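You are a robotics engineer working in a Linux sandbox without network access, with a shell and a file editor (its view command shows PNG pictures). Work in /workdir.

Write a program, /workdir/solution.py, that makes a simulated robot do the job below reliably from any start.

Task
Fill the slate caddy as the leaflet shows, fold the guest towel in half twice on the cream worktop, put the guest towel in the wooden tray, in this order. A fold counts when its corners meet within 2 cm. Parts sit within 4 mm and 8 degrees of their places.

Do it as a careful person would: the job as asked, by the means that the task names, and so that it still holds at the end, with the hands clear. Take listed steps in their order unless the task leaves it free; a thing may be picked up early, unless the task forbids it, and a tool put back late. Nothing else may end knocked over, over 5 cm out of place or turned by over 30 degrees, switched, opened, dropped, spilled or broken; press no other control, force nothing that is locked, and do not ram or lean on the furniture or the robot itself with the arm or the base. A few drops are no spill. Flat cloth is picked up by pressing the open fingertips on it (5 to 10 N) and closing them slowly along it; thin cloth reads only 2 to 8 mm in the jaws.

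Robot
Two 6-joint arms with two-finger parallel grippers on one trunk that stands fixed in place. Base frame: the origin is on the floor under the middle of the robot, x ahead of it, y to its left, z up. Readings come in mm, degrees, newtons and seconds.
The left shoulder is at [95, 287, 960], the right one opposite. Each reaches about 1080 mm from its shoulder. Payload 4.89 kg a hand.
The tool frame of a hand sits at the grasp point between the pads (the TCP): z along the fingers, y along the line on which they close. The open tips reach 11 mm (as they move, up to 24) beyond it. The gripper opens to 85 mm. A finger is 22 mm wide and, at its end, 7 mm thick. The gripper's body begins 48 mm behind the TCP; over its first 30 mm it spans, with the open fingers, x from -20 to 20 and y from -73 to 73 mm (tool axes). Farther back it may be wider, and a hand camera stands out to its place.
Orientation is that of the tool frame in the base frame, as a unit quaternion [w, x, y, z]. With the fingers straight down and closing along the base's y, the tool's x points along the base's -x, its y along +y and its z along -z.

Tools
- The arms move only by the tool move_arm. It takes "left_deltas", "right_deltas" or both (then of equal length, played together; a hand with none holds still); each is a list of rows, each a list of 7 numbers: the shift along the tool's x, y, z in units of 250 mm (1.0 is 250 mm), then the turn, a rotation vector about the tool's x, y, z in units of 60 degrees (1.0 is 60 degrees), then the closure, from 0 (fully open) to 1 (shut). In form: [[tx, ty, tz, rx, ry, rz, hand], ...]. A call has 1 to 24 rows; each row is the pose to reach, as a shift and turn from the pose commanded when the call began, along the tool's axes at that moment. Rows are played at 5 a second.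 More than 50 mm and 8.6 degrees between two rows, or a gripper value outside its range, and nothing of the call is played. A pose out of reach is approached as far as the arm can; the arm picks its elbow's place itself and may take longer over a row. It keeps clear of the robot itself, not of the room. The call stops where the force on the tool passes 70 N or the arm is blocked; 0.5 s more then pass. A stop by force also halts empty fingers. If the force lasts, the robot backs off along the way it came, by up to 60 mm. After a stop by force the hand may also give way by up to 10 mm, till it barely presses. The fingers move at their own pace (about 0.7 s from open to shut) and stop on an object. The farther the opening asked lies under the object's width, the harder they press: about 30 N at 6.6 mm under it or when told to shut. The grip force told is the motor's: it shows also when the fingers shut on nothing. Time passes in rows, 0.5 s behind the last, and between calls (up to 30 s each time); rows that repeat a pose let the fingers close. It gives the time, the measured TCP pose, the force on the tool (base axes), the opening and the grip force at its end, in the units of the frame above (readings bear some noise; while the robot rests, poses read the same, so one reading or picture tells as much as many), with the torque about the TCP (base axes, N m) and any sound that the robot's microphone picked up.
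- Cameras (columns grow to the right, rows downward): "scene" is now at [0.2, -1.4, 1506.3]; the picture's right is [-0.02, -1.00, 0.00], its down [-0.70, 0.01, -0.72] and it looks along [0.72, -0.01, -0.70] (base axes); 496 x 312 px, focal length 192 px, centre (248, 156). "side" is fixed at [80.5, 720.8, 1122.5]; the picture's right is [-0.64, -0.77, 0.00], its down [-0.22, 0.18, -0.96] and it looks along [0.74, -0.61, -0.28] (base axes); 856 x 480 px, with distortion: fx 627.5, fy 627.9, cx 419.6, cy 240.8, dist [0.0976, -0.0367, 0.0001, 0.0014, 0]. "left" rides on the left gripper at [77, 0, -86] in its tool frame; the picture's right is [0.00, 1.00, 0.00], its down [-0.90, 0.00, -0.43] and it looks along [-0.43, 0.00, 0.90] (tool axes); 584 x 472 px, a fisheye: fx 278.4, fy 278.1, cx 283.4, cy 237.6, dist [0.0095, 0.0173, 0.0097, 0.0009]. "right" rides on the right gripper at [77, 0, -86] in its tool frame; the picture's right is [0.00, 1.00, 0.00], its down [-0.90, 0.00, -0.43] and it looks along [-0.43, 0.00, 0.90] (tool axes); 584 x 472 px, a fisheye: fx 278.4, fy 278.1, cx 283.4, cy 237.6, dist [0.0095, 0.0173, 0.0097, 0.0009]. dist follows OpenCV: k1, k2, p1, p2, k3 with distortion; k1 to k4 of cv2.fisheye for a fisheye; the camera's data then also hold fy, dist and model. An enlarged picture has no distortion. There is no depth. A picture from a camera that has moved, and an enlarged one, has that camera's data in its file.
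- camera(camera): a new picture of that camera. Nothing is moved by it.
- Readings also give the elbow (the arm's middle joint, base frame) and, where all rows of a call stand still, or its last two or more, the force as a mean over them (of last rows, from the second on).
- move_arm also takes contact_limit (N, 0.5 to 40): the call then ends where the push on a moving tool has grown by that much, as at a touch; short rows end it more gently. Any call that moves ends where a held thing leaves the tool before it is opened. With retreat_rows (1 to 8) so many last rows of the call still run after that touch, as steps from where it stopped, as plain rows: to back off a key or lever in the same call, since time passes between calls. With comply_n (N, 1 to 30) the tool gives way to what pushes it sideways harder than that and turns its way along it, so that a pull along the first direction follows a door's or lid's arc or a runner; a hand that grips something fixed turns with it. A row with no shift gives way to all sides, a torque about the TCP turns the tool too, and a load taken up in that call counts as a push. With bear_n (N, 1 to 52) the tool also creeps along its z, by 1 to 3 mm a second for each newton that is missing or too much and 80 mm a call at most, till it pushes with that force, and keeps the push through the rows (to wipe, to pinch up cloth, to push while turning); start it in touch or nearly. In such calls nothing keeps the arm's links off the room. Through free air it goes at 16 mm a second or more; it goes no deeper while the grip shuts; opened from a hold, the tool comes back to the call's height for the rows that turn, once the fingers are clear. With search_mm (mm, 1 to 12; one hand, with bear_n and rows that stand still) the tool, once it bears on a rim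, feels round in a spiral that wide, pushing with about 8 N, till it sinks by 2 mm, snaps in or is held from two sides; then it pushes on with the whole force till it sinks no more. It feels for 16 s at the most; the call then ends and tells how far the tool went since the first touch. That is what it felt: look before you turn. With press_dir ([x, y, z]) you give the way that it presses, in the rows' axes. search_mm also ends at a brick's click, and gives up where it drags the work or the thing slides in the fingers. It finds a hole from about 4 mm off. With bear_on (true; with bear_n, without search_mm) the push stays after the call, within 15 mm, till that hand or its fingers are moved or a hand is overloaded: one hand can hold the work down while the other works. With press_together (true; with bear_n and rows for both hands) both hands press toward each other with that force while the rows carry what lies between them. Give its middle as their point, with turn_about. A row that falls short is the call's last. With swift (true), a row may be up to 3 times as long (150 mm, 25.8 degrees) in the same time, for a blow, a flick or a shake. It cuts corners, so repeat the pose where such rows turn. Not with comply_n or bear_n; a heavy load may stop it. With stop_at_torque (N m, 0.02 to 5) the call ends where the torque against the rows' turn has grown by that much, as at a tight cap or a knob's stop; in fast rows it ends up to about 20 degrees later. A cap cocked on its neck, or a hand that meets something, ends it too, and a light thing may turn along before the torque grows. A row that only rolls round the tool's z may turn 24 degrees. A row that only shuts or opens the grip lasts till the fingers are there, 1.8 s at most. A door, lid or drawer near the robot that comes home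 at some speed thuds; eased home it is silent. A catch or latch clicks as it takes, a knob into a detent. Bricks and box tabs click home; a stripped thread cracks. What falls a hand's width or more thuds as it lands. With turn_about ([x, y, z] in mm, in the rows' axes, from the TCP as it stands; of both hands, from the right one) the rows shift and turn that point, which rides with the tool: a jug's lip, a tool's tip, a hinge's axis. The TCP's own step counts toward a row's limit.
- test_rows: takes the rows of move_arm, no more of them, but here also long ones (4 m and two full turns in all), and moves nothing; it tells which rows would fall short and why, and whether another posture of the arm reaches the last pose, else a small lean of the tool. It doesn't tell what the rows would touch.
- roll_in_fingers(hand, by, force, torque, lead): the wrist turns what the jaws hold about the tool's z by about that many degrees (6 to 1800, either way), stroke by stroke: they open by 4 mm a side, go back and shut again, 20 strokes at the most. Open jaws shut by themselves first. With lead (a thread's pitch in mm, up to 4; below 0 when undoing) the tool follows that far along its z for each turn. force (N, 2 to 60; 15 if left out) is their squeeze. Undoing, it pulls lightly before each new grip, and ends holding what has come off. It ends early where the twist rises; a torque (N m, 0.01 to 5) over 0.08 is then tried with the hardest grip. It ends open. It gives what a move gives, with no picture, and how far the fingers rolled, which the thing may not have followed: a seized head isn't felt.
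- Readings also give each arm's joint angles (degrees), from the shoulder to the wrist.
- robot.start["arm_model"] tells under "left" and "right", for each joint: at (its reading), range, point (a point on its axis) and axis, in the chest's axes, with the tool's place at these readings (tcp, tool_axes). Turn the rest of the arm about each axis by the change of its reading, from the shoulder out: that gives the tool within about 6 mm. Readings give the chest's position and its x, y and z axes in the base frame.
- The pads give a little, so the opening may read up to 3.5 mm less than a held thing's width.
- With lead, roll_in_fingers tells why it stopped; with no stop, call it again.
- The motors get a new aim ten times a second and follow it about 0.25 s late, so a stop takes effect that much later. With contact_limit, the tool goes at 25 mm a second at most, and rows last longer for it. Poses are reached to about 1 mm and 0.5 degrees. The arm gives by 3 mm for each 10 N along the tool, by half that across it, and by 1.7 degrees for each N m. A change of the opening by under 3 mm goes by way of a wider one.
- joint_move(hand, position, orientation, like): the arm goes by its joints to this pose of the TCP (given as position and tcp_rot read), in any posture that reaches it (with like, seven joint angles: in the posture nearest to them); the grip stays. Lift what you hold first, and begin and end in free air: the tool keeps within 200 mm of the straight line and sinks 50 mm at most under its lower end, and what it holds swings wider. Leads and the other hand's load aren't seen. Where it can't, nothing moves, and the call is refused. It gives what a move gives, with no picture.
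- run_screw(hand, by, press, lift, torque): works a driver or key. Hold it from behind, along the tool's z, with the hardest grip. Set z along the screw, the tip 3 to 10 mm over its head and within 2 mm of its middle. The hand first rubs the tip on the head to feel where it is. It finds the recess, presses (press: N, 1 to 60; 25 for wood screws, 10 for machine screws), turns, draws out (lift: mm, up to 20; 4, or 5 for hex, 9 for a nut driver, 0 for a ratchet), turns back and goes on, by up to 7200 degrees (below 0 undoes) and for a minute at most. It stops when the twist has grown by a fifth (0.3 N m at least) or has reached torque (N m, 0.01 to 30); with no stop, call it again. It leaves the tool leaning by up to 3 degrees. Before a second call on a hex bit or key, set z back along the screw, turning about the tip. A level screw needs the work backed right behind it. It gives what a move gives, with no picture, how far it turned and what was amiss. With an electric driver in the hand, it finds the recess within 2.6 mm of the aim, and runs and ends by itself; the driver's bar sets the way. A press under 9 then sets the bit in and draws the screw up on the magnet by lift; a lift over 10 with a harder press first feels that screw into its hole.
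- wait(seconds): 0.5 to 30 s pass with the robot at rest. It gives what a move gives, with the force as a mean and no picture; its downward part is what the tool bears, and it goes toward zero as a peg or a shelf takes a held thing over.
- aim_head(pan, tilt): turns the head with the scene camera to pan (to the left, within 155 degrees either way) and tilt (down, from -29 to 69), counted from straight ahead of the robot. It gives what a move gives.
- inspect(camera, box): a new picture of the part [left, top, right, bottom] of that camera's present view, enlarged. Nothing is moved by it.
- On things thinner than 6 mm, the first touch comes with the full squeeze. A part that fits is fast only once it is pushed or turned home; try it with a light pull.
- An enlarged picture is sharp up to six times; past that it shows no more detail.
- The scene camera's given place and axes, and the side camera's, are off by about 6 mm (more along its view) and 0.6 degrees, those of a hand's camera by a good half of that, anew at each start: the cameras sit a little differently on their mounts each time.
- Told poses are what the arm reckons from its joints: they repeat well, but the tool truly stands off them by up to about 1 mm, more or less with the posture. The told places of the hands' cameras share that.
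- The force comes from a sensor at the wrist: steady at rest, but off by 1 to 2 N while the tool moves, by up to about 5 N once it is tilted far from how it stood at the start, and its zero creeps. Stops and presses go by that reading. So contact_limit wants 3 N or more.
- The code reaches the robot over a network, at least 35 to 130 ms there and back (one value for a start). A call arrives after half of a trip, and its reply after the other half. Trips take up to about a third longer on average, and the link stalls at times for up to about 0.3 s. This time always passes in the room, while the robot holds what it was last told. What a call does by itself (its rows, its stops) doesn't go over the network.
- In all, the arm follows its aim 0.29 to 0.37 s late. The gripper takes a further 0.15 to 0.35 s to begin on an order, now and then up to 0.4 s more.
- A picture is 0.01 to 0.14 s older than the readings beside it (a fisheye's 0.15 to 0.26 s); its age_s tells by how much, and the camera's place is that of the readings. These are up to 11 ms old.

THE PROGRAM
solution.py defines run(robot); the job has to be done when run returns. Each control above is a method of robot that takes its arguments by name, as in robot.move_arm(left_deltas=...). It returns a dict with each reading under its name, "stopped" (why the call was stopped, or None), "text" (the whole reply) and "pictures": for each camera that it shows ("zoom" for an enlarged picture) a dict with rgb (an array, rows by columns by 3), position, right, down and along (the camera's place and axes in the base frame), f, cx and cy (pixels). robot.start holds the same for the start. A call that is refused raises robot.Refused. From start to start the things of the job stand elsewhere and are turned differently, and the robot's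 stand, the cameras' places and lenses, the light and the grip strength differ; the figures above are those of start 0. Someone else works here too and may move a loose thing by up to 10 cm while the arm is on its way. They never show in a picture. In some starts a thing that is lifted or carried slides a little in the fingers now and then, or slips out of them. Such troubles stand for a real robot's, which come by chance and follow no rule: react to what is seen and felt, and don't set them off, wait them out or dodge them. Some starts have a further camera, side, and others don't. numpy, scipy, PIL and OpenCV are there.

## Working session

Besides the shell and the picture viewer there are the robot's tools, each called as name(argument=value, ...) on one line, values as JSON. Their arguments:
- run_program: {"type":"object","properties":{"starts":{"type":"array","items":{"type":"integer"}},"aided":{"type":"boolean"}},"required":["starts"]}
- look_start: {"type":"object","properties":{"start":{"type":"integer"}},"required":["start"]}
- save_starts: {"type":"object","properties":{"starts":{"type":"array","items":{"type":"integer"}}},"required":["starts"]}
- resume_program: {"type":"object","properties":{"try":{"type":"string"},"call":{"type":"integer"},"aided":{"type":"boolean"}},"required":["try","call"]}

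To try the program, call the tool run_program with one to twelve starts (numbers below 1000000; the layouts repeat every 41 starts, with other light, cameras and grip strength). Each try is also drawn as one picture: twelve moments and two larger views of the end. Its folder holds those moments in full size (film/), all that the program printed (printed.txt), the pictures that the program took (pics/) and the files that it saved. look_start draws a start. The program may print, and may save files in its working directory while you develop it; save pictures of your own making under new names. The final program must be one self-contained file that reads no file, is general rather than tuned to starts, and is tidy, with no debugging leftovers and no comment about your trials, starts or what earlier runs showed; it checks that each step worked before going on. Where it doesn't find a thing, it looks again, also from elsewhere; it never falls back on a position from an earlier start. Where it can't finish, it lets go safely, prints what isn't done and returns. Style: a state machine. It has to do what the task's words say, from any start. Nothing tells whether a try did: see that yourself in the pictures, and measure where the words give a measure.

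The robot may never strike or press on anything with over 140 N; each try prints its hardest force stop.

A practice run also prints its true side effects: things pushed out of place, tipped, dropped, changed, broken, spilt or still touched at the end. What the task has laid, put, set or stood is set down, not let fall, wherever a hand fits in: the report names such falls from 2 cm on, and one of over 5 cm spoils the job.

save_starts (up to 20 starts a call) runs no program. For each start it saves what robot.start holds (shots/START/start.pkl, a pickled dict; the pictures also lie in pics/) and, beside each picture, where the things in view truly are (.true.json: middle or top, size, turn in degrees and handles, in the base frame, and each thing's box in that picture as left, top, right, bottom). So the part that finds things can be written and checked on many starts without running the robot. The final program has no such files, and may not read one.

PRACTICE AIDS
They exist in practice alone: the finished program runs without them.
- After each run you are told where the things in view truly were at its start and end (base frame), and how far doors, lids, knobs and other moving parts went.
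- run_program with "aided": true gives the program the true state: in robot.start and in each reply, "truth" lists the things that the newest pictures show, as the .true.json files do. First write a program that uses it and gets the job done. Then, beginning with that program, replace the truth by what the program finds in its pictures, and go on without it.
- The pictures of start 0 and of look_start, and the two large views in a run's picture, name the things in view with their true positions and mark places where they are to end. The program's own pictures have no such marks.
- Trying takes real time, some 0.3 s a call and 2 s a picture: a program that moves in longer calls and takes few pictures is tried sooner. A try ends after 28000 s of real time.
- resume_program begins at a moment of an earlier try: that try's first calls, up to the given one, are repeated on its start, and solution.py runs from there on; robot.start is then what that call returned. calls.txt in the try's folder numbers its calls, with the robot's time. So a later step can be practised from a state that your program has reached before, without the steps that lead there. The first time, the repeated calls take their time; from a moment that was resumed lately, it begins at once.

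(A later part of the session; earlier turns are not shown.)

```bash
cd /workdir; wc -l dev/*.py; cat dev/states.sh; dev/states.sh 045 | cut -c1-600
```

```text
0:(820,-335) g504 p383; 1:(770,-435) g363 p589; 2:(820,-335) g435 p556; 3:(770,-435) g365 p494; 4:(770,-335) g430 p616; 5:(770,-285) g368 p505; 6:(820,-335) g477 p423; 7:(770,-285) g457 p379; 8:(770,-335) g388 p403; 9:(770,-335) g434 p557; 10:(770,-335) g384 p601; 11:(820,-435) g406 p598; 12:(820,-335) g394 p567; 13:(770,-235) g453 p335; 14:(770,-435) g393 p547; 15:(770,-435) g377 p597; 16:(770,-235) g424 p601; 17:(770,-235) g369 p524; 18:(770,-435) g421 p574; 19:(770,-385) g367 p589; 20:(770,-435) g494 p449; 21:(820,-335) g421 p590; 22:(770,-435) g396 p637; 23:(770,-235) g453 p613; 24:(770,-435) g383 p549; 25:(770,-435) g471 p348; 26:(770,-435) g392 p526; 27:(770,-435) g515 p403; 28:(770,-335) g374 p564; 29:(770,-435) g410 p520; 30:(770,-435) g446 p643; 31:(770,-435) g469 p311; 32:(770,-435) g482 p443; 33:(820,-385) g498 p360; 34:(770,-235) g499 p378; 35:(770,-335) g485 p375; 36:(770,-285) g398 p530; 37:(770,-435) g510 p386; 38:(770,-435) g388 p583; 39:(770,-435) g375 p512; 40:(770,-285) g395 p645
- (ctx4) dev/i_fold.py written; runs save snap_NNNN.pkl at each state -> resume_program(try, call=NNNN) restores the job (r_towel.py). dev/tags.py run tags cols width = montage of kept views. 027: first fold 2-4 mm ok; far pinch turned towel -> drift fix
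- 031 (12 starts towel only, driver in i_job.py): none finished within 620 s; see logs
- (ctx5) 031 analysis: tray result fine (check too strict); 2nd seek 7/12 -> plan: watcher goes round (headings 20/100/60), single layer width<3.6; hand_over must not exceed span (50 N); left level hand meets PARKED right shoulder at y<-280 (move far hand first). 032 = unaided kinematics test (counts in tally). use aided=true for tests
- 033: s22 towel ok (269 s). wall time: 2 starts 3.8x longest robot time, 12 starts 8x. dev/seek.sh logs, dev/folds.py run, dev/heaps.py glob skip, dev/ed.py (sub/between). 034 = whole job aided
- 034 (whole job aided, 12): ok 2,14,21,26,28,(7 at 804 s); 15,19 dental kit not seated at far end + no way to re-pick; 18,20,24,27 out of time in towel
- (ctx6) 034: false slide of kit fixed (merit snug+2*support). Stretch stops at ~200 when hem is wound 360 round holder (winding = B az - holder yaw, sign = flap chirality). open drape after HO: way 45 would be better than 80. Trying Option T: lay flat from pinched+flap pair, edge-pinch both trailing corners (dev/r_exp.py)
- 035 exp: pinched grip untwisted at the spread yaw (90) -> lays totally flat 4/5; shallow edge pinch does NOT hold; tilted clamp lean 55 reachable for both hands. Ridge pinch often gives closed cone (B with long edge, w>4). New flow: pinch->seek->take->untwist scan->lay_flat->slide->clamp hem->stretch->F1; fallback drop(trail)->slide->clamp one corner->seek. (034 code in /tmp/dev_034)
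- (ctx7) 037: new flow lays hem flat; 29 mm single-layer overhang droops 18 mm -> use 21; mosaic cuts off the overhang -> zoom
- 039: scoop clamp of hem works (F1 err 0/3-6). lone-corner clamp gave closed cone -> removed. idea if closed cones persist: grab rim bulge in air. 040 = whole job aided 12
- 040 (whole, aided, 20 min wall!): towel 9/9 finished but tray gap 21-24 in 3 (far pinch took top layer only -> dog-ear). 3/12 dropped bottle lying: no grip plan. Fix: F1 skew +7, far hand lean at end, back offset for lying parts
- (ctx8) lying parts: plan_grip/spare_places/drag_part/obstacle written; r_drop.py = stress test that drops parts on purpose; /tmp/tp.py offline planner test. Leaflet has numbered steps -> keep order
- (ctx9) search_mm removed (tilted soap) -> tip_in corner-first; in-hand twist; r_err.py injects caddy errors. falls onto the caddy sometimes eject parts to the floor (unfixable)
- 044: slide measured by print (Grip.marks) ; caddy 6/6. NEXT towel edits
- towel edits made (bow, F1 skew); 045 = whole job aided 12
   286 dev/a_base.py
   144 dev/b_view.py
   405 dev/c_shapes.py
   229 dev/d_find.py
    27 dev/e1.py
    16 dev/e10.py
    16 dev/e11.py
    34 dev/e12.py
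     9 dev/e13.py
    21 dev/e14.py
    15 dev/e15.py
    28 dev/e2.py
    58 dev/e3.py
    31 dev/e4.py
    47 dev/e5.py
    18 dev/e6.py
    71 dev/e7.py
    23 dev/e8.py
    24 dev/e9.py
     4 dev/ed.py
   134 dev/f_grip.py
    17 dev/folds.py
   561 dev/g_caddy.py
   159 dev/h_cloth.py
   412 dev/h_spread.py
    20 dev/hang.py
    20 dev/heaps.py
   247 dev/i_fold.py
    54 dev/i_job.py
     8 dev/ld.py
    11 dev/lib.py
    17 dev/mont.py
     6 dev/r_all.py
     6 dev/r_caddy.py
    23 dev/r_drop.py
    14 dev/r_err.py
    65 dev/r_exp.py
     7 dev/r_towel.py
    33 dev/s1.py
    12 dev/summ.py
    19 dev/t_find.py
    25 dev/t_kin.py
    13 dev/tags.py
    23 dev/tcal.py
    19 dev/v_scan.py
    29 dev/vv.py
    77 dev/x0.py
    44 dev/x_dev.py
    23 dev/x_fold.py
    93 dev/x_log.py
  3697 total
#!/bin/bash
for d in /workdir/runs/$1_*; do echo "$(basename $d | cut -c5-): $(grep -E 'STATE|stretched|EXC' $d/log.txt | sed -E 's/^\[([0-9]+) ([0-9]+)s\] STATE (.*)/\3/; s/.*stretched ([0-9]+).*/\1/; s/.*EXC.*/EXC/' | sed -E 's/_towel|_flap//; s/calibrate_.*|survey//; s/hand_over/HO/; s/fold_lengthwise/F1/; s/fold_across/F2/; s/check_fold/chk/; s/stretch/st/; s/raise//' | tr '\n' ' ' | tr -s ' ')"; done
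start17:  choose_part pick_part carry_part insert_part release_part choose_part pick_part carry_part insert_part release_part choose_part pick_part carry_part insert_part release_part choose_part pick_part carry_part insert_part release_part choose_part pick_part carry_part insert_part release_part choose_part pick_part carry_part insert_part release_part choose_part check_caddy examine pick seek take untwist 237 214 211 examine slide_hem clamp_hem st 258 lay F1 chk slide chk F2 chk stow carry lay_in_tray check_tray check_caddy 
start19:  choose_part pick_part carry_part insert_part release_part choose_part pick_part carry_part insert_part release_part choose_part pick_part carry_part insert_part release_part choose_part pick_part carry_part insert_part release_part choose_part pick_part carry_part insert_part release_part choose_part pick_part carry_part insert_part release_part choose_part check_caddy examine pick seek drop examine pick seek take untwist 255 242 216 234 examine slide_hem clamp_hem st 256 lay F1 chk slide chk F2 EXC recover put_down EXC recover put_down EXC recover put_down EXC recover put_down EXC r
start24:  choose_part pick_part carry_part insert_part release_part choose_part pick_part carry_part insert_part release_part choose_part pick_part carry_part insert_part release_part choose_part pick_part carry_part insert_part release_part choose_part pick_part carry_part insert_part release_part choose_part pick_part carry_part insert_part release_part choose_part check_caddy examine pick seek drop examine pick seek take untwist 229 243 223 examine slide_hem clamp_hem st 259 lay F1 chk slide chk F2 chk stow carry lay_in_tray check_tray check_caddy 
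start36:  choose_part pick_part carry_part set_part_down take_stock choose_part pick_part carry_part insert_part release_part choose_part pick_part carry_part insert_part release_part choose_part pick_part carry_part insert_part release_part choose_part pick_part carry_part insert_part release_part choose_part pick_part carry_part insert_part release_part choose_part pick_part carry_part insert_part release_part choose_part check_caddy examine pick seek take untwist 233 211 examine slide_hem clamp_hem st 257 lay F1 chk slide chk F2 EXC recover put_down EXC recover put_down EXC recover put_down
start39:  choose_part pick_part carry_part insert_part release_part choose_part pick_part carry_part insert_part release_part choose_part pick_part carry_part insert_part release_part choose_part pick_part carry_part insert_part release_part choose_part pick_part carry_part insert_part release_part choose_part pick_part carry_part insert_part release_part choose_part check_caddy examine pick seek take untwist 263 examine slide_hem clamp_hem st 259 lay F1 chk slide chk F2 chk stow carry lay_in_tray check_tray check_caddy 
start41:  choose_part pick_part carry_part insert_part release_part choose_part pick_part carry_part insert_part release_part choose_part pick_part carry_part insert_part release_part choose_part pick_part carry_part insert_part release_part choose_part pick_part carry_part insert_part release_part choose_part pick_part carry_part insert_part release_part choose_part check_caddy examine pick seek drop examine pick seek take seek take drop EXC recover put_down drop EXC recover put_down drop EXC recover put_down drop EXC recover put_down drop EXC recover put_down drop EXC recover put_down drop E
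start44:  choose_part pick_part carry_part insert_part release_part choose_part pick_part carry_part insert_part release_part choose_part pick_part carry_part insert_part release_part choose_part pick_part carry_part insert_part release_part choose_part pick_part recover_part take_stock choose_part inspect_part pick_part carry_part set_part_down take_stock choose_part pick_part carry_part set_part_down take_stock choose_part pick_part carry_part insert_part release_part choose_part pick_part recover_part take_stock choose_part inspect_part pick_part carry_part insert_part release_part choose_p
start49:  choose_part pick_part carry_part insert_part release_part choose_part pick_part carry_part insert_part release_part choose_part pick_part carry_part insert_part release_part choose_part pick_part carry_part insert_part release_part choose_part pick_part carry_part insert_part release_part choose_part pick_part carry_part insert_part release_part choose_part check_caddy examine pick seek take untwist 295 examine slide_hem slide_hem slide_hem clamp_hem st 257 lay F1 chk slide chk F2 EXC recover put_down EXC recover put_down EXC recover put_down EXC recover put_down EXC recover put_down
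start5:  choose_part pick_part carry_part insert_part release_part choose_part pick_part carry_part insert_part release_part choose_part pick_part carry_part insert_part release_part choose_part pick_part carry_part insert_part release_part choose_part pick_part carry_part insert_part release_part choose_part pick_part carry_part insert_part release_part choose_part check_caddy examine pick seek take untwist 225 188 196 examine slide_hem slide_hem clamp_hem st 255 lay F1 chk slide chk F2 chk stow carry lay_in_tray check_tray check_caddy 
start51:  choose_part pick_part carry_part insert_part release_part choose_part pick_part carry_part insert_part release_part choose_part pick_part carry_part insert_part release_part choose_part pick_part carry_part insert_part release_part choose_part pick_part carry_part insert_part release_part choose_part pick_part carry_part insert_part release_part choose_part check_caddy examine pick seek take untwist 238 examine slide_hem clamp_hem st 260 lay F1 chk slide chk F2 EXC recover put_down EXC recover put_down EXC recover put_down EXC recover put_down EXC recover put_down EXC recover put_dow
start53:  choose_part pick_part carry_part insert_part release_part choose_part pick_part carry_part insert_part release_part choose_part pick_part carry_part insert_part release_part choose_part pick_part carry_part insert_part release_part choose_part pick_part carry_part insert_part release_part choose_part pick_part carry_part insert_part release_part choose_part check_caddy examine pick seek take untwist 251 examine slide_hem clamp_hem st 257 lay F1 chk slide chk F2 chk fold_anew pull_out drop examine pick seek drop examine pick seek drop examine pick seek drop examine pick seek drop exam
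start55:  choose_part pick_part carry_part insert_part release_part choose_part pick_part carry_part insert_part release_part choose_part pick_part carry_part insert_part release_part choose_part pick_part carry_part insert_part release_part choose_part pick_part carry_part insert_part release_part choose_part pick_part carry_part insert_part release_part choose_part check_caddy examine pick seek take untwist 249 examine slide_hem clamp_hem st 257 lay F1 chk slide chk F2 chk stow carry lay_in_tray check_tray check_caddy 
```

```bash
cd /workdir; sed -n 225,262p runs/045_start19/log.txt | cut -c1-500; echo; for s in 36 49 51 41; do echo "== $s"; n=$(grep -n -m1 SHORT runs/045_start$s/log.txt | cut -d: -f1); sed -n "$((n-3)),$((n+21))p" runs/045_start$s/log.txt | grep -vE "ft_torque|finger_force|chest|head pan|grip_width" | cut -c1-500; done
```

```text
[302 504s] track caddy 1.00 e[2.16 0.57 0.00] y0.2
[303 504s]     towel sheet [[577 -258 732] [569 -249 742] [579 25 753] [573 21 743]] open 0.52 top 757.0
[303 504s] sheet [[570.1 28.4] [570.0 -260.0]] [[773.9 17.3] [769.3 -257.4]] w [288.4 274.7] l [204.1 199.2] skew -0.01 rough 1.12
[303 504s] STATE fold_across
[303 504s] near left bow 36 0.00 86.0
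[308 519s] clamp l [569, -246, 744] F[0.3, -2.4, 7.2] w4.4 r [752, -244, 791] F[-1.2, -1.1, -0.2] w44.5
[308 519s] clamped c1[-3 1 0]
[310 523s] pinch l [569, -246, 745] F[0.7, -2.7, 5.9] w4.4 r [754, -228, 768] F[-3.1, -4.3, 10.4] w10.9
[312 527s] top l [569, -111, 855] F[-0.5, -3.3, 3.1] w4.4 r [747, -122, 856] F[-0.7, -0.8, -0.6] w11.2
[312 527s]     towel top [[578 -113 868] [568 -111 855] [581 24 753] [575 21 743]] open 0.31 top 868.0
[312 527s] lying corner [570.1 28.4] [[574.4 20.7 742.0] [[-0.06 -1.00 0.00] [1.00 -0.00 0.00]] [70 14]]
[313 531s] down l [575, 15, 766] F[0.0, -3.2, 3.6] w4.4 r [744, -28, 789] F[-3.3, 0.9, 1.9] w7.1
[314 531s]     towel down [[584 30 765] [575 13 765] [582 24 746] [575 21 740]] open 0.26 top 787.0
[316 533s] SHORT t: 533.2
left_position: [575.1, 15.3, 765.6]
left_tcp_rot: [0.479, -0.518, 0.518, -0.483]
left_force: [-0.7, -3.0, 3.4]
left_ft_torque: [0.02, 0.3, 0.39]
left_grip_width: 4.4
left_finger_force: 44.8
left_joint angles: [39.9, 74.6, 0.0, 98.1, 257.3, 129.6, 93.7]
left_elbow: [370.0, 151.9, 1073.1]
right_position: [743.6, -26.8, 78
[316 533s] EXC ^^^^^^^^^^^^^^^^^^^^^^^^^^^^
  File "solution.py", line 1957, in move
    stopped = self.arms.move(goals, **options)
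  File "solution.py", line 286, in move
    return self.play({hand: poses + poses[-1:] * hold for hand, poses in played.items()}, **options)
           ~~~~~~~~~^^^^^^^^^^^^^^^^^^^^^^^^^^^^^^^^^^^^^^^^^^^^^^^^^^^^^^^^^^^^^^^^^^^^^^^^^^^^^^^^
  File "solution.py", line 267, in play
    raise Trouble("an arm fell short of its pose")
<run_path>.Trouble: an arm fell short of its pose

[316 533s] STATE recover
[316 533s] STATE put_towel_down
[318 536s] SHORT t: 535.7
left_position: [574.3, 15.1, 766.0]
left_tcp_rot: [0.479, -0.517, 0.519, -0.483]

== 36
[278 459s] lying corner [567.7 127.3] None
[279 463s] down l [569, 122, 766] F[1.6, 3.3, 2.7] w4.4 r [737, 80, 789] F[-2.0, 0.0, 1.5] w12.0
[280 463s]     towel down [[578 138 742] [576 134 736] [578 139 764] [573 124 763]] open 0.26 top 783.0
[282 466s] SHORT t: 466.2
left_position: [568.9, 121.7, 765.5]
left_tcp_rot: [-0.464, 0.535, -0.532, 0.465]
left_force: [0.8, 3.6, 2.3]
left_joint angles: [28.5, 72.2, 0.0, 113.8, 267.1, 118.3, 94.5]
left_elbow: [412.0, 221.1, 1090.1]
right_position: [737.7, 89.6, 79
[282 466s] EXC ^^^^^^^^^^^^^^^^^^^^^^^^^^^^
  File "solution.py", line 1957, in move
    stopped = self.arms.move(goals, **options)
  File "solution.py", line 286, in move
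    return self.play({hand: poses + poses[-1:] * hold for hand, poses in played.items()}, **options)
           ~~~~~~~~~^^^^^^^^^^^^^^^^^^^^^^^^^^^^^^^^^^^^^^^^^^^^^^^^^^^^^^^^^^^^^^^^^^^^^^^^^^^^^^^^
  File "solution.py", line 267, in play
    raise Trouble("an arm fell short of its pose")
<run_path>.Trouble: an arm fell short of its pose

[282 466s] STATE recover
[282 466s] STATE put_towel_down
== 49
[244 433s] top l [568, -62, 854] F[-3.1, -0.7, -2.4] w4.4 r [744, -73, 857] F[-0.1, -0.3, 0.1] w11.6
[244 433s]     towel top [[579 72 746] [579 67 732] [576 -64 869] [572 -62 856]] open 0.31 top 869.0
[244 433s] lying corner [568.6 78.0] None
[245 436s] SHORT t: 436.2
left_position: [571.0, 65.0, 796.8]
left_tcp_rot: [0.557, -0.418, 0.601, -0.393]
left_force: [-1.9, -1.4, -2.2]
left_joint angles: [35.1, 69.9, 0.0, 107.8, 262.7, 124.6, 72.9]
left_elbow: [382.1, 184.9, 1106.0]
right_position: [738.6, 18.8,
[245 436s] EXC ^^^^^^^^^^^^^^^^^^^^^^^^^^^^
  File "solution.py", line 1957, in move
    stopped = self.arms.move(goals, **options)
  File "solution.py", line 286, in move
    return self.play({hand: poses + poses[-1:] * hold for hand, poses in played.items()}, **options)
           ~~~~~~~~~^^^^^^^^^^^^^^^^^^^^^^^^^^^^^^^^^^^^^^^^^^^^^^^^^^^^^^^^^^^^^^^^^^^^^^^^^^^^^^^^
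  File "solution.py", line 267, in play
    raise Trouble("an arm fell short of its pose")
<run_path>.Trouble: an arm fell short of its pose

[245 436s] STATE recover
[245 436s] STATE put_towel_down
== 51
[240 413s] top l [570, -61, 854] F[2.9, 2.0, 3.5] w4.3 r [745, -72, 857] F[0.6, -0.6, 2.0] w12.1
[240 413s]     towel top [[579 76 747] [577 71 738] [577 -62 868] [573 -60 856]] open 0.31 top 868.0
[240 413s] lying corner [569.7 77.8] None
[241 416s] SHORT t: 415.9
left_position: [572.1, 64.4, 796.9]
left_tcp_rot: [0.557, -0.418, 0.602, -0.391]
left_force: [3.7, 2.8, 4.3]
left_joint angles: [35.1, 69.8, 0.0, 107.7, 262.4, 124.6, 72.8]
left_elbow: [382.1, 185.1, 1107.2]
right_position: [740.2, 17.7, 821
[241 416s] EXC ^^^^^^^^^^^^^^^^^^^^^^^^^^^^
  File "solution.py", line 1957, in move
    stopped = self.arms.move(goals, **options)
  File "solution.py", line 286, in move
    return self.play({hand: poses + poses[-1:] * hold for hand, poses in played.items()}, **options)
           ~~~~~~~~~^^^^^^^^^^^^^^^^^^^^^^^^^^^^^^^^^^^^^^^^^^^^^^^^^^^^^^^^^^^^^^^^^^^^^^^^^^^^^^^^
  File "solution.py", line 267, in play
    raise Trouble("an arm fell short of its pose")
<run_path>.Trouble: an arm fell short of its pose

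[241 416s] STATE recover
[241 416s] STATE put_towel_down
== 41
[272 400s] STATE take_flap
[276 406s] TAKE way -0.00 w 0.00 corner in tool c1[7 47 20]
[277 408s] STATE drop_towel
[279 410s] SHORT t: 410.1
left_position: [603.5, -200.7, 1075.0]
left_tcp_rot: [0.545, 0.003, 0.839, 0.003]
left_force: [-1.0, 2.1, -2.2]
left_joint angles: [51.5, 41.7, 0.0, 76.4, 172.6, 135.7, 26.6]
left_elbow: [231.0, 193.8, 1276.9]
left hand out of reach, appro
[279 410s] EXC  [READY[hand].but(gap=now.gap)]}, step=30)
    ~~~~~~~~~~~~~~^^^^^^^^^^^^^^^^^^^^^^^^^^^^^^^^^^^^^^^^^^^^^^^^^^^^^^^
  File "solution.py", line 286, in move
    return self.play({hand: poses + poses[-1:] * hold for hand, poses in played.items()}, **options)
           ~~~~~~~~~^^^^^^^^^^^^^^^^^^^^^^^^^^^^^^^^^^^^^^^^^^^^^^^^^^^^^^^^^^^^^^^^^^^^^^^^^^^^^^^^
  File "solution.py", line 267, in play
    raise Trouble("an arm fell short of its pose")
<run_path>.Trouble: an arm fell short of its pose

[279 410s] STATE recover
[279 410s] STATE put_towel_down
[279 410s] STATE drop_towel
```

```bash
cd /workdir; cat dev/a_base.py
```

```text
from collections import Counter
from copy import copy
from functools import cached_property
from itertools import islice, permutations, product

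import cv2
import numpy as np
from scipy import ndimage
from scipy.optimize import least_squares
from scipy.spatial.distance import cdist
from scipy.spatial.transform import Rotation

HANDS = ("left", "right")
UP = np.array([0.0, 0.0, 1.0])


class Trouble(Exception):
    """A step did not work."""


def unit(v):
    v = np.asarray(v, float)
    return v / max(np.linalg.norm(v), 1e-9)


def dist(a, b):
    return float(np.linalg.norm(np.asarray(a, float) - np.asarray(b, float)))


def heading(degrees):
    return np.array([np.cos(np.radians(degrees)), np.sin(np.radians(degrees))])


def bearing(v):
    return float(np.degrees(np.arctan2(v[1], v[0])))


def wrap(angle, period=360.0):
    return (angle + period / 2) % period - period / 2


def across(v):
    return np.array([-v[1], v[0]])


def at(xy, z):
    return np.array([xy[0], xy[1], z], float)


def turn(rotvec_degrees):
    return Rotation.from_rotvec(np.asarray(rotvec_degrees, float), degrees=True).as_matrix()


def spin(degrees):
    c, s = heading(degrees)
    return np.array([[c, -s, 0], [s, c, 0], [0, 0, 1.0]])


# ----------------------------------------------------------------------------
# Poses and kinematics
# ----------------------------------------------------------------------------

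FINGERS_DOWN = np.diag([-1.0, 1.0, -1.0])
ARM_BASE = {"left": np.array([60.0, 420.0, 960.0]), "right": np.array([60.0, -420.0, 960.0])}
INWARD = {"left": -1.0, "right": 1.0}
UPPER_ARM, FOREARM, WRIST_SIDE, WRIST_OUT, WRIST_TO_TCP = 425.0, 392.1, 133.3, 99.7, 242.0
CAMERA_ON_HAND = np.array([77.0, 0.0, -86.0])
FULL_OPENING = 85.0


class Pose:
    """A place of the TCP with the fingers' direction and opening.

    The fingers point down and are turned by yaw (at 0 they close along y and the hand's
    camera looks ahead); then they lean toward the level vector lean by its length in degrees.
    """

    def __init__(self, p, yaw=0.0, lean=(0.0, 0.0), gap=FULL_OPENING):
        self.p = np.array(p, float)
        self.yaw = float(yaw)
        self.lean = np.array(lean, float)
        self.gap = float(gap)

    @classmethod
    def from_matrix(cls, p, matrix, gap=FULL_OPENING):
        z = matrix[:, 2]
        lean = unit(z[:2]) * np.degrees(np.arccos(np.clip(-z[2], -1, 1)))
        level = turn([lean[1], -lean[0], 0]).T @ matrix
        return cls(p, bearing(-level[:, 0]), lean, gap)

    @property
    def R(self):
        return turn([self.lean[1], -self.lean[0], 0]) @ spin(self.yaw) @ FINGERS_DOWN

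    @property
    def slant(self):
        return float(np.linalg.norm(self.lean))

    def but(self, **changes):
        values = dict(p=self.p, yaw=self.yaw, lean=self.lean, gap=self.gap)
        values.update(changes)
        return Pose(**values)

    def moved(self, shift):
        return self.but(p=self.p + shift)

    def backed(self, length):
        return self.moved(-length * self.R[:, 2])

    def lifted(self, z):
        return self.but(p=at(self.p, z))

    def toward(self, other, t):
        return Pose(self.p + (other.p - self.p) * t, self.yaw + (other.yaw - self.yaw) * t,
                    self.lean + (other.lean - self.lean) * t, self.gap + (other.gap - self.gap) * t)


def outward(hand, p):
    """The direction, in degrees, in which the arm lies when its hand is over p."""
    d = np.asarray(p)[:2] - ARM_BASE[hand][:2]
    side = np.arcsin(min(1.0, WRIST_SIDE / np.linalg.norm(d)))
    return bearing(d) - INWARD[hand] * np.degrees(side)


def unwound(hand, p, yaw, period=360.0):
    """The equivalent yaw that twists the wrist least."""
    middle = outward(hand, p)
    return middle + wrap(yaw - middle, period)


def posture(hand, pose, spare=8.0):
    """The arm's joints in the base frame (elbow and three at the wrist), or None out of reach."""
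    R, base = pose.R, ARM_BASE[hand]
    z = R[:, 2]
    wrist3 = pose.p - WRIST_TO_TCP * z
    if dist(wrist3[:2], base[:2]) < 2 * WRIST_SIDE:
        return None
    u = at(heading(outward(hand, wrist3)), 0)
    n = at(across(u), 0)
    if abs(z @ n) > 0.94:
        return None
    axis = unit(np.cross(z, n))
    wrist2 = wrist3 - WRIST_OUT * axis
    wrist1 = wrist2 - INWARD[hand] * WRIST_SIDE * n
    r, h = (wrist1 - base) @ u, wrist1[2] - base[2]
    span = np.hypot(r, h)
    if not 200 < span < UPPER_ARM + FOREARM - spare:
        return None
    roll = np.degrees(np.arctan2(np.cross(axis, -R[:, 0]) @ z, -axis @ R[:, 0]))
    if abs(roll) > 168 or abs(pose.yaw - outward(hand, wrist3) + roll) > 90:
        return None
    rise = np.arctan2(h, r) + np.arccos((span ** 2 + UPPER_ARM ** 2 - FOREARM ** 2) / (2 * span * UPPER_ARM))
    elbow = base + UPPER_ARM * (np.cos(rise) * u + np.sin(rise) * UP)
    forearm = np.degrees(np.arctan2((wrist1 - elbow) @ u, (wrist1 - elbow)[2])) % 360
    if forearm + np.degrees(np.arctan2(axis[2], axis @ u)) > 269:
        return None
    return elbow, wrist1, wrist2, wrist3


def reachable(hand, *poses, spare=8.0):
    return all(posture(hand, pose, spare) is not None for pose in poses)


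def within_reach(hand, pose, spare=10.0):
    """The pose, leant as little as it takes to reach it: outward, unless its fingers lie level, or else downward."""
    ways = [heading(outward(hand, pose.p))] * (pose.slant < 62) + [-unit(pose.lean)]
    for way in ways:
        for tilt in range(0, 62, 2):
            leant = pose.but(lean=pose.lean + way * tilt)
            if reachable(hand, leant, spare=spare):
                return leant
    raise Trouble(f"the {hand} hand does not reach {pose.p.round()}")


def limbs(hand, pose):
    """Balls (middles and radii) that cover the hand, the wrist and the forearm."""
    joints = posture(hand, pose, spare=0.0)
    if joints is None:
        return None
    elbow, wrist1, wrist2, wrist3 = joints
    x, y, z = pose.R.T
    half = pose.gap / 2 + 6
    rods = [(pose.p + 12 * z + side * half * y, pose.p - 45 * z + side * half * y, 13) for side in (-1, 1)]
    rods += [(pose.p - 70 * z - 52 * y, pose.p - 70 * z + 52 * y, 22),
             (pose.p - 105 * z, wrist3 - 20 * z, 45),
             (pose.p - 115 * z, pose.p + pose.R @ CAMERA_ON_HAND, 22),
             (wrist3, wrist2 + 20 * unit(wrist2 - wrist3), 48),
             (wrist2, wrist1 + 20 * unit(wrist1 - wrist2), 48),
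             (wrist1, elbow, 48)]
    middles = np.concatenate([np.linspace(a, b, 10) for a, b, _ in rods])
    return middles, np.repeat([radius for _, _, radius in rods], 10)


def clearance(left, right):
    """The room between the two arms at these poses; negative if they meet or do not reach."""
    a, b = limbs("left", left), limbs("right", right)
    if a is None or b is None:
        return -100.0
    return float((np.linalg.norm(a[0][:, None] - b[0][None], axis=2) - a[1][:, None] - b[1][None]).min())


def tip_length(gap):
    """How far the fingertips stand out beyond the TCP at this opening."""
    return float(np.interp(gap, [0, 20, 35, 51, 68, 85], [24.3, 23.9, 22.8, 20.5, 16.7, 11.0]))


# ----------------------------------------------------------------------------
# Moving
# ----------------------------------------------------------------------------

class Arms:
    """Turns poses in the base frame into the robot's rows and keeps its latest readings."""

    def __init__(self, robot):
        self.robot = robot
        self.readings = robot.start
        self.aim = {}
        for hand in HANDS:
            squeezing = self.readings[hand + "_finger_force"] > 3
            self.aim[hand] = self.measured(hand).but(gap=0 if squeezing else min(self.width(hand), FULL_OPENING))

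    def measured(self, hand):
        w, x, y, z = self.readings[hand + "_tcp_rot"]
        pose = Pose.from_matrix(self.readings[hand + "_position"], Rotation.from_quat([x, y, z, w]).as_matrix())
        return pose.but(yaw=unwound(hand, pose.p, pose.yaw), gap=self.width(hand))

    def width(self, hand):
        return self.readings[hand + "_grip_width"]

    def force(self, hand):
        return np.array(self.readings[hand + "_force"])

    def wait(self, seconds):
        self.readings = self.robot.wait(seconds=seconds)

    def is_off(self, hand):
        pose, aim = self.measured(hand), self.aim[hand]
        return dist(pose.p, aim.p) > 25 or Rotation.from_matrix(pose.R.T @ aim.R).magnitude() > 0.12

    def resync(self, hand):
        """Takes the measured pose as the one from which the next rows count."""
        pose, old = self.measured(hand), self.aim[hand]
        self.aim[hand] = pose.but(yaw=old.yaw + wrap(pose.yaw - old.yaw), gap=old.gap)

    def play(self, rows, **options):
        """Plays lists of poses, one pose a row. Returns why it was stopped, or None."""
        count = max(len(poses) for poses in rows.values())
        rows = {hand: poses + poses[-1:] * (count - len(poses)) for hand, poses in rows.items()}
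        for first in range(0, count, 24):
            deltas = {}
            for hand, poses in rows.items():
                origin, back = self.aim[hand].p, self.aim[hand].R.T
                deltas[hand + "_deltas"] = [
                    [*(back @ (pose.p - origin) / 250).tolist(),
                     *(Rotation.from_matrix(back @ pose.R).as_rotvec(degrees=True) / 60).tolist(),
                     float(np.clip(1 - pose.gap / FULL_OPENING, 0, 1))] for pose in poses[first:first + 24]]
            self.readings = self.robot.move_arm(**deltas, **options)
            stopped = self.readings["stopped"]
            yielding = "bear_n" in options
            short = False
            for hand, poses in rows.items():
                self.aim[hand] = poses[first:first + 24][-1]
                short |= self.is_off(hand) and not (stopped or yielding)
                self.resync(hand)
            if short:
                note('SHORT',self.readings['text'][:330]) #dev
                raise Trouble("an arm fell short of its pose")
            if stopped:
                return stopped
        return None

    def move(self, goals, step=46.0, rows=1, hold=0, **options):
        """Moves hands together along straight legs; goals holds a pose or a list of poses for each hand."""
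        legs = {hand: [self.aim[hand]] + (way if isinstance(way, list) else [way]) for hand, way in goals.items()}
        count = max(len(way) for way in legs.values())
        legs = {hand: way + way[-1:] * (count - len(way)) for hand, way in legs.items()}
        played = {hand: [] for hand in legs}
        for k in range(1, count):
            n = rows
            for way in legs.values():
                a, b = way[k - 1], way[k]
                angle = np.hypot(b.yaw - a.yaw, dist(a.lean, b.lean))
                n = max(n, int(np.ceil(dist(a.p, b.p) / step)), int(np.ceil(angle / 7.5)))
            for hand, way in legs.items():
                played[hand] += [way[k - 1].toward(way[k], j / n) for j in range(1, n + 1)]
        return self.play({hand: poses + poses[-1:] * hold for hand, poses in played.items()}, **options)
```

```bash
cd /workdir; cat dev/i_fold.py dev/i_job.py
```

```text
# ----------------------------------------------------------------------------
# States: folding the towel and putting it in the tray
# ----------------------------------------------------------------------------

HALF_LENGTH, HALF_WIDTH = 200.0, 140.0
OVERHANG = 23.0
FAR_RELEASE = ((0, 0, 0), (0, 22, 20), (0, 42, 60), (0, 42, 140))


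class Sheet:
    """The folded towel as the head sees it: the four straight edges of its outline, and where they meet."""

    def __init__(self, view, height):
        low, high = (lying_outline(view, TABLE_Z + z).flat for z in (2, height))
        away = heading(wrap(cv2.minAreaRect(low.astype(np.float32))[2], 90))
        edges = {}
        for name, out in (("near", -away), ("far", away), ("left", across(away)), ("right", -across(away))):
            flat = high if name == "far" else low
            depth, along = flat @ out, flat @ across(out)
            points = flat[(depth > depth.mean()) & (np.abs(along - (along.max() + along.min()) / 2) < 0.36 * np.ptp(along))]
            edges[name] = straight_line(points)
        self.corners = {hand: crossing(edges["near"], edges[hand]) for hand in HANDS}
        self.far_corners = {hand: crossing(edges["far"], edges[hand]) for hand in HANDS}
        self.near = np.mean(list(self.corners.values()), axis=0)
        self.along = unit(self.corners["left"] - self.corners["right"])
        self.away = -across(self.along)
        self.widths = np.array([dist(*corners.values()) for corners in (self.corners, self.far_corners)])
        self.lengths = np.array([dist(self.corners[hand], self.far_corners[hand]) for hand in HANDS])
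        self.roughness = max(scatter for _, _, scatter in edges.values())

    @property
    def skew(self):
        return bearing(self.away)


class Folding(Spreading):
    """The towel is folded with its corners over the worktop's front edge, where level fingers can clamp them."""

    sheet = None

    def see_towel(self):
        """Finds the lying towel, wherever it is, and returns a closer view of it."""
        view = self.eyes.zoom(lying_outline(self.overlook(), TABLE_Z).points.mean(axis=0), 480)
        S.keep('sheet%d'%self.folds,view); S.tw('sheet') #dev
        return view

    def fold_anew(self):
        self.folds = 0
        return self.pull_towel_out

    def sweep(self, *places, **options):
        """Moves both hands with the towel between them; a place holds an x and y for each hand, and a height."""
        self.move({hand: [self.spread_pose(hand, at(xy[hand], z)) for xy, z in places] for hand in HANDS}, **options)
        if not self.has_cloth(*HANDS):
            raise Trouble("the towel slipped from the fingers")

    def in_line(self, x):
        return {hand: (self.front + x, self.arms.aim[hand].p[1]) for hand in HANDS}

    def lay_towel(self):
        """Draws the towel's lower half out on the worktop and finds its two corners."""
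        self.sweep((self.in_line(10), SPREAD_Z), step=12, hold=5)
        self.sweep(*[(self.in_line(x), z) for x, z in ((20, 1160), (100, 1135), (160, 1100), (265, 985))], step=22, hold=3)
        view = self.eyes.zoom(np.array([self.front + 60, self.fold_y, TABLE_Z]), 480)
        S.keep('laid',view); S.tw('laid') #dev
        outline = lying_outline(view, TABLE_Z + 2)
        corners = {hand: outline.corner_near(self.in_line(35)[hand], 60) for hand in HANDS}
        note('hems',[c and (c.p,c.angle) for c in corners.values()]) #dev
        if None in corners.values() or abs(dist(*(corner.p for corner in corners.values())) - TOWEL_WIDTH) > 14:
            return self.stretch_towel
        self.hem = {hand: corner.p[:2] for hand, corner in corners.items()}
        return self.fold_lengthwise

    def fold_lengthwise(self):
        """Brings the held corners back onto the lying ones. Let go, a corner falls over by what the fingers held.

        The upper layer is turned a little to the left, since the inner layer of the second fold comes out longer.
        """
        shift = np.mean([self.hem[hand][1] - self.arms.aim[hand].p[1] for hand in HANDS]) + 6
        ends = {hand: np.array([self.hem[hand][0] + 31 - 2.5 * INWARD[hand], self.arms.aim[hand].p[1] + shift])
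                for hand in HANDS}
        self.sweep(*[({hand: end + (x, 0) for hand, end in ends.items()}, z)
                     for x, z in ((195, 960), (105, 890), (35, 820), (0, 783))], step=22, hold=2)
        S.snap(); S.tw('held down') #dev
        self.set_gap(40, *HANDS)
        self.move({hand: self.arms.aim[hand].moved([-20, 0, 45]) for hand in HANDS}, step=15)
        self.folds = 1
        return self.check_fold

    def is_neat(self, sheet):
        """Whether the outline is that of the towel folded so many times; corners that are apart make it larger or askew."""
        width = TOWEL_WIDTH + 5 if self.folds == 1 else HALF_WIDTH
        return (max(abs(sheet.widths - width)) < 18 and -25 < min(sheet.lengths) - HALF_LENGTH
                and max(sheet.lengths) - HALF_LENGTH < 18 and sheet.roughness < 6)

    def misplacement(self, sheet):
        """How far the towel's near left corner is from its place before the worktop's edge."""
        return np.array([self.front - OVERHANG, self.fold_y + TOWEL_WIDTH / 2]) - sheet.corners["left"]

    def check_fold(self):
        self.sheet = sheet = Sheet(self.see_towel(), 15 * self.folds)
        note('sheet',list(sheet.corners.values()),list(sheet.far_corners.values()),'w',sheet.widths,'l',sheet.lengths,'skew',sheet.skew,'rough',sheet.roughness) #dev
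        if not self.is_neat(sheet):
            return self.fold_anew
        x, y = self.misplacement(sheet)
        if self.folds == 1 and -3 < x < 10 and abs(y) < 20 and abs(sheet.skew) < 1.5:
            return self.fold_across
        if self.folds == 2 and -6 < x < 16 and abs(y) < 40 and abs(sheet.skew) < 10:
            return self.stow_towel
        return self.slide_towel

    def slide_towel(self):
        """Slides the folded towel square to the worktop's edge, with its corners over it."""
        sheet = self.sheet
        self.slide(sheet.near, sheet.away, sheet.corners["left"] + self.misplacement(sheet) - (0, sheet.widths[0] / 2), 100)
        return self.check_fold

    def fold_ways(self, near, far, corner, edge, bow=0.0):
        """The arcs on which the two hands take the right edge over onto the left one, which runs from this corner.

        The far hand bows by so many degrees as it comes down, so that the edge that it holds lies over.
        """
        sheet = self.sheet
        starts = (np.array([self.front - 28, sheet.corners["right"][1] + 14]),
                  sheet.corners["right"] + 183 * sheet.away + 33 * sheet.along)
        ends = (starts[0] + corner - sheet.corners["right"] + (2, -19),
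                corner + 170 * edge - (66 - bow / 2) * across(edge))
        ways = {near: [], far: []}
        for angle in (0, 20, 45, 70, 90, 110, 135, 160, 180):
            (cos, sin), share = heading(angle), angle / 180
            clamp, pinch = (start + (end - start) * (1 - cos) / 2 for start, end in zip(starts, ends))
            lean = (0, 7 * (1 - share) - bow * max(0.0, -cos))
            level = Pose(at(clamp, TABLE_Z + 3 + 100 * sin + 23 * share), angle - 90, (86, 0), 0)
            ways[near].append(within_reach(near, level, spare=0.0))
            ways[far].append(within_reach(far, Pose(at(pinch, TABLE_Z + 35 + 80 * sin + 14 * share), 0, lean, 0)))
        return ways

    def fold_merit(self, near, far, bow):
        """Rates a way to make the second fold by the room for the arms, how level the clamp stays, and the bow."""
        ways = self.fold_ways(near, far, self.sheet.corners["left"], self.sheet.away, bow)
        last = [within_reach(far, ways[far][-1].moved(shift).but(gap=26)) for shift in FAR_RELEASE]
        pairs = [{near: a, far: b} for a, b in zip(ways[near] + ways[near][-1:] * len(last), ways[far] + last)]
        rooms = [clearance(*map(pair.get, HANDS)) for pair in pairs] + [room_for(far, pose, self.things()) for pose in last]
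        return min(8.0, *rooms) + (ways[near][0].slant + ways[near][-1].slant / 2) + bow / 12

    def fold_across(self):
        """One hand clamps the two right corners, the other pinches the first fold's end, and both turn the half over."""
        arms, corner, edge = self.arms, self.sheet.corners["left"], self.sheet.away
        near, far, bow = max(((*hands, bow) for hands in (HANDS, HANDS[::-1]) for bow in (36, 24, 12, 0)),
                             key=lambda choice: self.fold_merit(*choice))
        ways = self.fold_ways(near, far, corner, edge, bow)
        note('near',near,'bow',bow,self.fold_merit(near,far,bow)-140,ways[near][-1].slant) #dev
        drift = at(18 * self.sheet.along, 0)
        pinch = ways[far][0].but(gap=44).moved(-drift)
        self.travel({far: pinch.lifted(790), near: READY[near].but(gap=44)})
        if not self.clamp_layers(near, ways[near][0].but(gap=44)):
            return self.check_fold
        self.pinch(far, pinch, 10, 5, drift)
        if not self.has_cloth(*HANDS):
            return self.put_towel_down
        self.move({hand: way[1:5] for hand, way in ways.items()}, step=20, hold=2)
        view = self.eyes.zoom(at(corner + (80, -80), TABLE_Z), 480)
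        S.st('top'); S.keep('top',view); S.tw('top') #dev
        seen = lying_outline(view, TABLE_Z + 2).corner_near(corner, 30, 150)
        note('lying corner',corner,seen and (seen.p,seen.edges,seen.lengths)) #dev
        if seen:
            ways = self.fold_ways(near, far, seen.p[:2], max(seen.edges, key=lambda edge: edge[0])[:2], bow)
        self.move({hand: way[5:] for hand, way in ways.items()}, step=20, hold=2)
        S.st('down'); S.keep('down',self.eyes.zoom(np.array([self.front + 80, self.fold_y, TABLE_Z]), 480)); S.tw('down') #dev
        self.folds = 2
        self.set_gap(26, far)
        self.move({far: [within_reach(far, arms.aim[far].moved(shift)) for shift in FAR_RELEASE[1:]]}, step=25)
        self.park(far)
        self.move({near: arms.aim[near].moved(UP * 6).but(gap=22)}, rows=2)
        return self.check_fold

    def clamp_layers(self, hand, pose):
        """Clamps the overhanging corners of the folded towel. Returns whether the fingers hold them all."""
        self.reach_in({hand: pose})
        self.set_gap(0, hand)
        S.snap(); S.st('clamp'); note('clamped',S.near(self.arms.aim[hand].p,self.arms.aim[hand].R)) #dev
        if self.arms.width(hand) > 3.2 * self.folds:
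            return True
        self.set_gap(pose.gap, hand)
        return False

    def over_tray(self, x, y, z):
        """The right hand's pose so far along and across the tray, with the towel that it holds in line with the tray."""
        angle = wrap(bearing(self.tray.R[:, 0]), 180)
        p = self.tray.p[:2] + x * heading(angle) + y * across(heading(angle))
        return within_reach("right", Pose(at(p, z), 90 + angle, 78 * heading(angle), 0), spare=0.0)

    def stow_towel(self):
        """Clamps the four corners and lifts the towel with level fingers, so that its layers do not shift."""
        pose = Pose([self.front - 28, self.sheet.corners["left"][1] - 20, TABLE_Z + 10], 90, (86, 0), 60)
        self.travel({"right": READY["right"].but(gap=pose.gap)})
        if not self.clamp_layers("right", pose):
            return self.check_fold
        pose = pose.but(lean=(78, 0), gap=0)
        self.move({"right": [pose.moved(shift) for shift in ((5, 0, 40), (45, 0, 120), (130, 0, 190), (170, 0, 235))]},
                  step=20)
        return self.carry_towel

    def carry_towel(self):
        """Takes the towel over the tray, and makes sure that the tray is still there."""
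        start = self.arms.aim["right"]
        track([self.eyes.zoom(self.tray.p, 700)], self.tray, self.things())
        self.move({"right": self.over_tray(100, 5, 985)}, step=25, hold=4)
        view, before = self.eyes.zoom(self.tray.p, 700), self.tray.p
        trust = track([view], self.tray, self.things())
        note('tray',trust,dist(before,self.tray.p),S.err(self.tray),self.arms.width('right')); S.keep('over',view) #dev
        if not self.has_cloth("right"):
            return self.put_towel_down
        if dist(before, self.tray.p) > 10:
            self.move({"right": start}, step=25)
            return self.carry_towel
        return self.lay_in_tray

    def lay_in_tray(self):
        """Lays the towel down from its far end on, which hangs right under the held corners."""
        way = ((85, 5, 945), (45, 18, 910), (-40, 40, 850), (-90, 48, 810), (-103, 50, 793))
        self.move({"right": [self.over_tray(*place) for place in way]}, step=15, hold=2)
        S.st('in'); S.keep('in',self.eyes.zoom(self.tray.p, 480)); S.tw('in') #dev
        self.set_gap(28, "right")
        return self.check_tray

    def check_tray(self):
        """Checks that the towel has kept its folded size and that the tray's rim shows all round it."""
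        view = self.see_towel()
        outline = lying_outline(view, TABLE_Z + 20)
        width, length = sorted(cv2.minAreaRect(outline.flat.astype(np.float32))[1])
        wood = patches(grown(view.coloured("tray"), -1), join=20) or [np.zeros((1, 2))]
        rim = cv2.convexHull(wood[0].astype(np.float32))
        inside = np.mean([cv2.pointPolygonTest(rim, pixel, True) > -6 for pixel in view.project(outline.points).tolist()])
        note('in tray',width,length,inside) #dev
        self.stowed = inside > 0.85 and abs(width - HALF_WIDTH) < 28 and -20 < length - HALF_LENGTH < 50
        return self.check_caddy if self.stowed else self.fold_anew

    def put_towel_down(self):
        """Frees the hands: a towel that hangs is laid out, and one that lies is let go."""
        if any(self.has_cloth(hand) and self.arms.aim[hand].p[2] > 880 for hand in HANDS):
            return self.drop_towel
        self.set_gap(44, *HANDS)
        self.park()
        return self.examine_towel


# ----------------------------------------------------------------------------
# The state machine
# ----------------------------------------------------------------------------

MOST_VISITS = {"survey": 4, "take_stock": 15, "examine_towel": 45, "pick_towel": 12, "seek_flap": 20, "lay_towel": 9,
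               "check_fold": 24, "carry_towel": 8, "check_caddy": 6, "recover": 12}


class Job(Folding):
    """Each state is a method that does one step, checks it and returns the next state."""

    def run(self):
        state, visits = self.survey, Counter()
        state = S.first(self, state) #dev
        while state:
            name = state.__name__
            if S.enter(self, name): return #dev
            visits[name] += 1
            if visits[name] > MOST_VISITS.get(name, 30):
                self.give_up()
                return
            try:
                state = state()
            except Exception as trouble:
                note('EXC',traceback.format_exc()[-500:]) #dev
                print(f"{name}: {trouble}")
                state = self.recover

    def recover(self):
        for hand in HANDS:
            self.arms.resync(hand)
        if not self.surveyed:
            return self.survey
        return self.recover_part if self.part else self.put_towel_down

    def give_up(self):
        """Puts down what is held, takes the hands away and tells what is not done."""
        try:
            if self.part and self.grip and self.arms.aim[FILLER].gap == 0 and self.holding():
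                self.set_part_down()
            elif self.surveyed and self.put_towel_down() == self.drop_towel:
                self.drop_towel()
            self.park()
        except Exception as trouble:
            print(f"The hands could not be cleared: {trouble}")
        undone = [f"the {part.name} is not in the caddy" for part in self.parts if part not in self.seated]
        undone += ["the towel is not folded twice"] * (self.folds < 2) + ["the towel is not in the tray"] * (not self.stowed)
        print("Not done: " + ("; ".join(undone) or "the last check of the caddy") + ".")


def run(robot):
    Job(robot).run()
```

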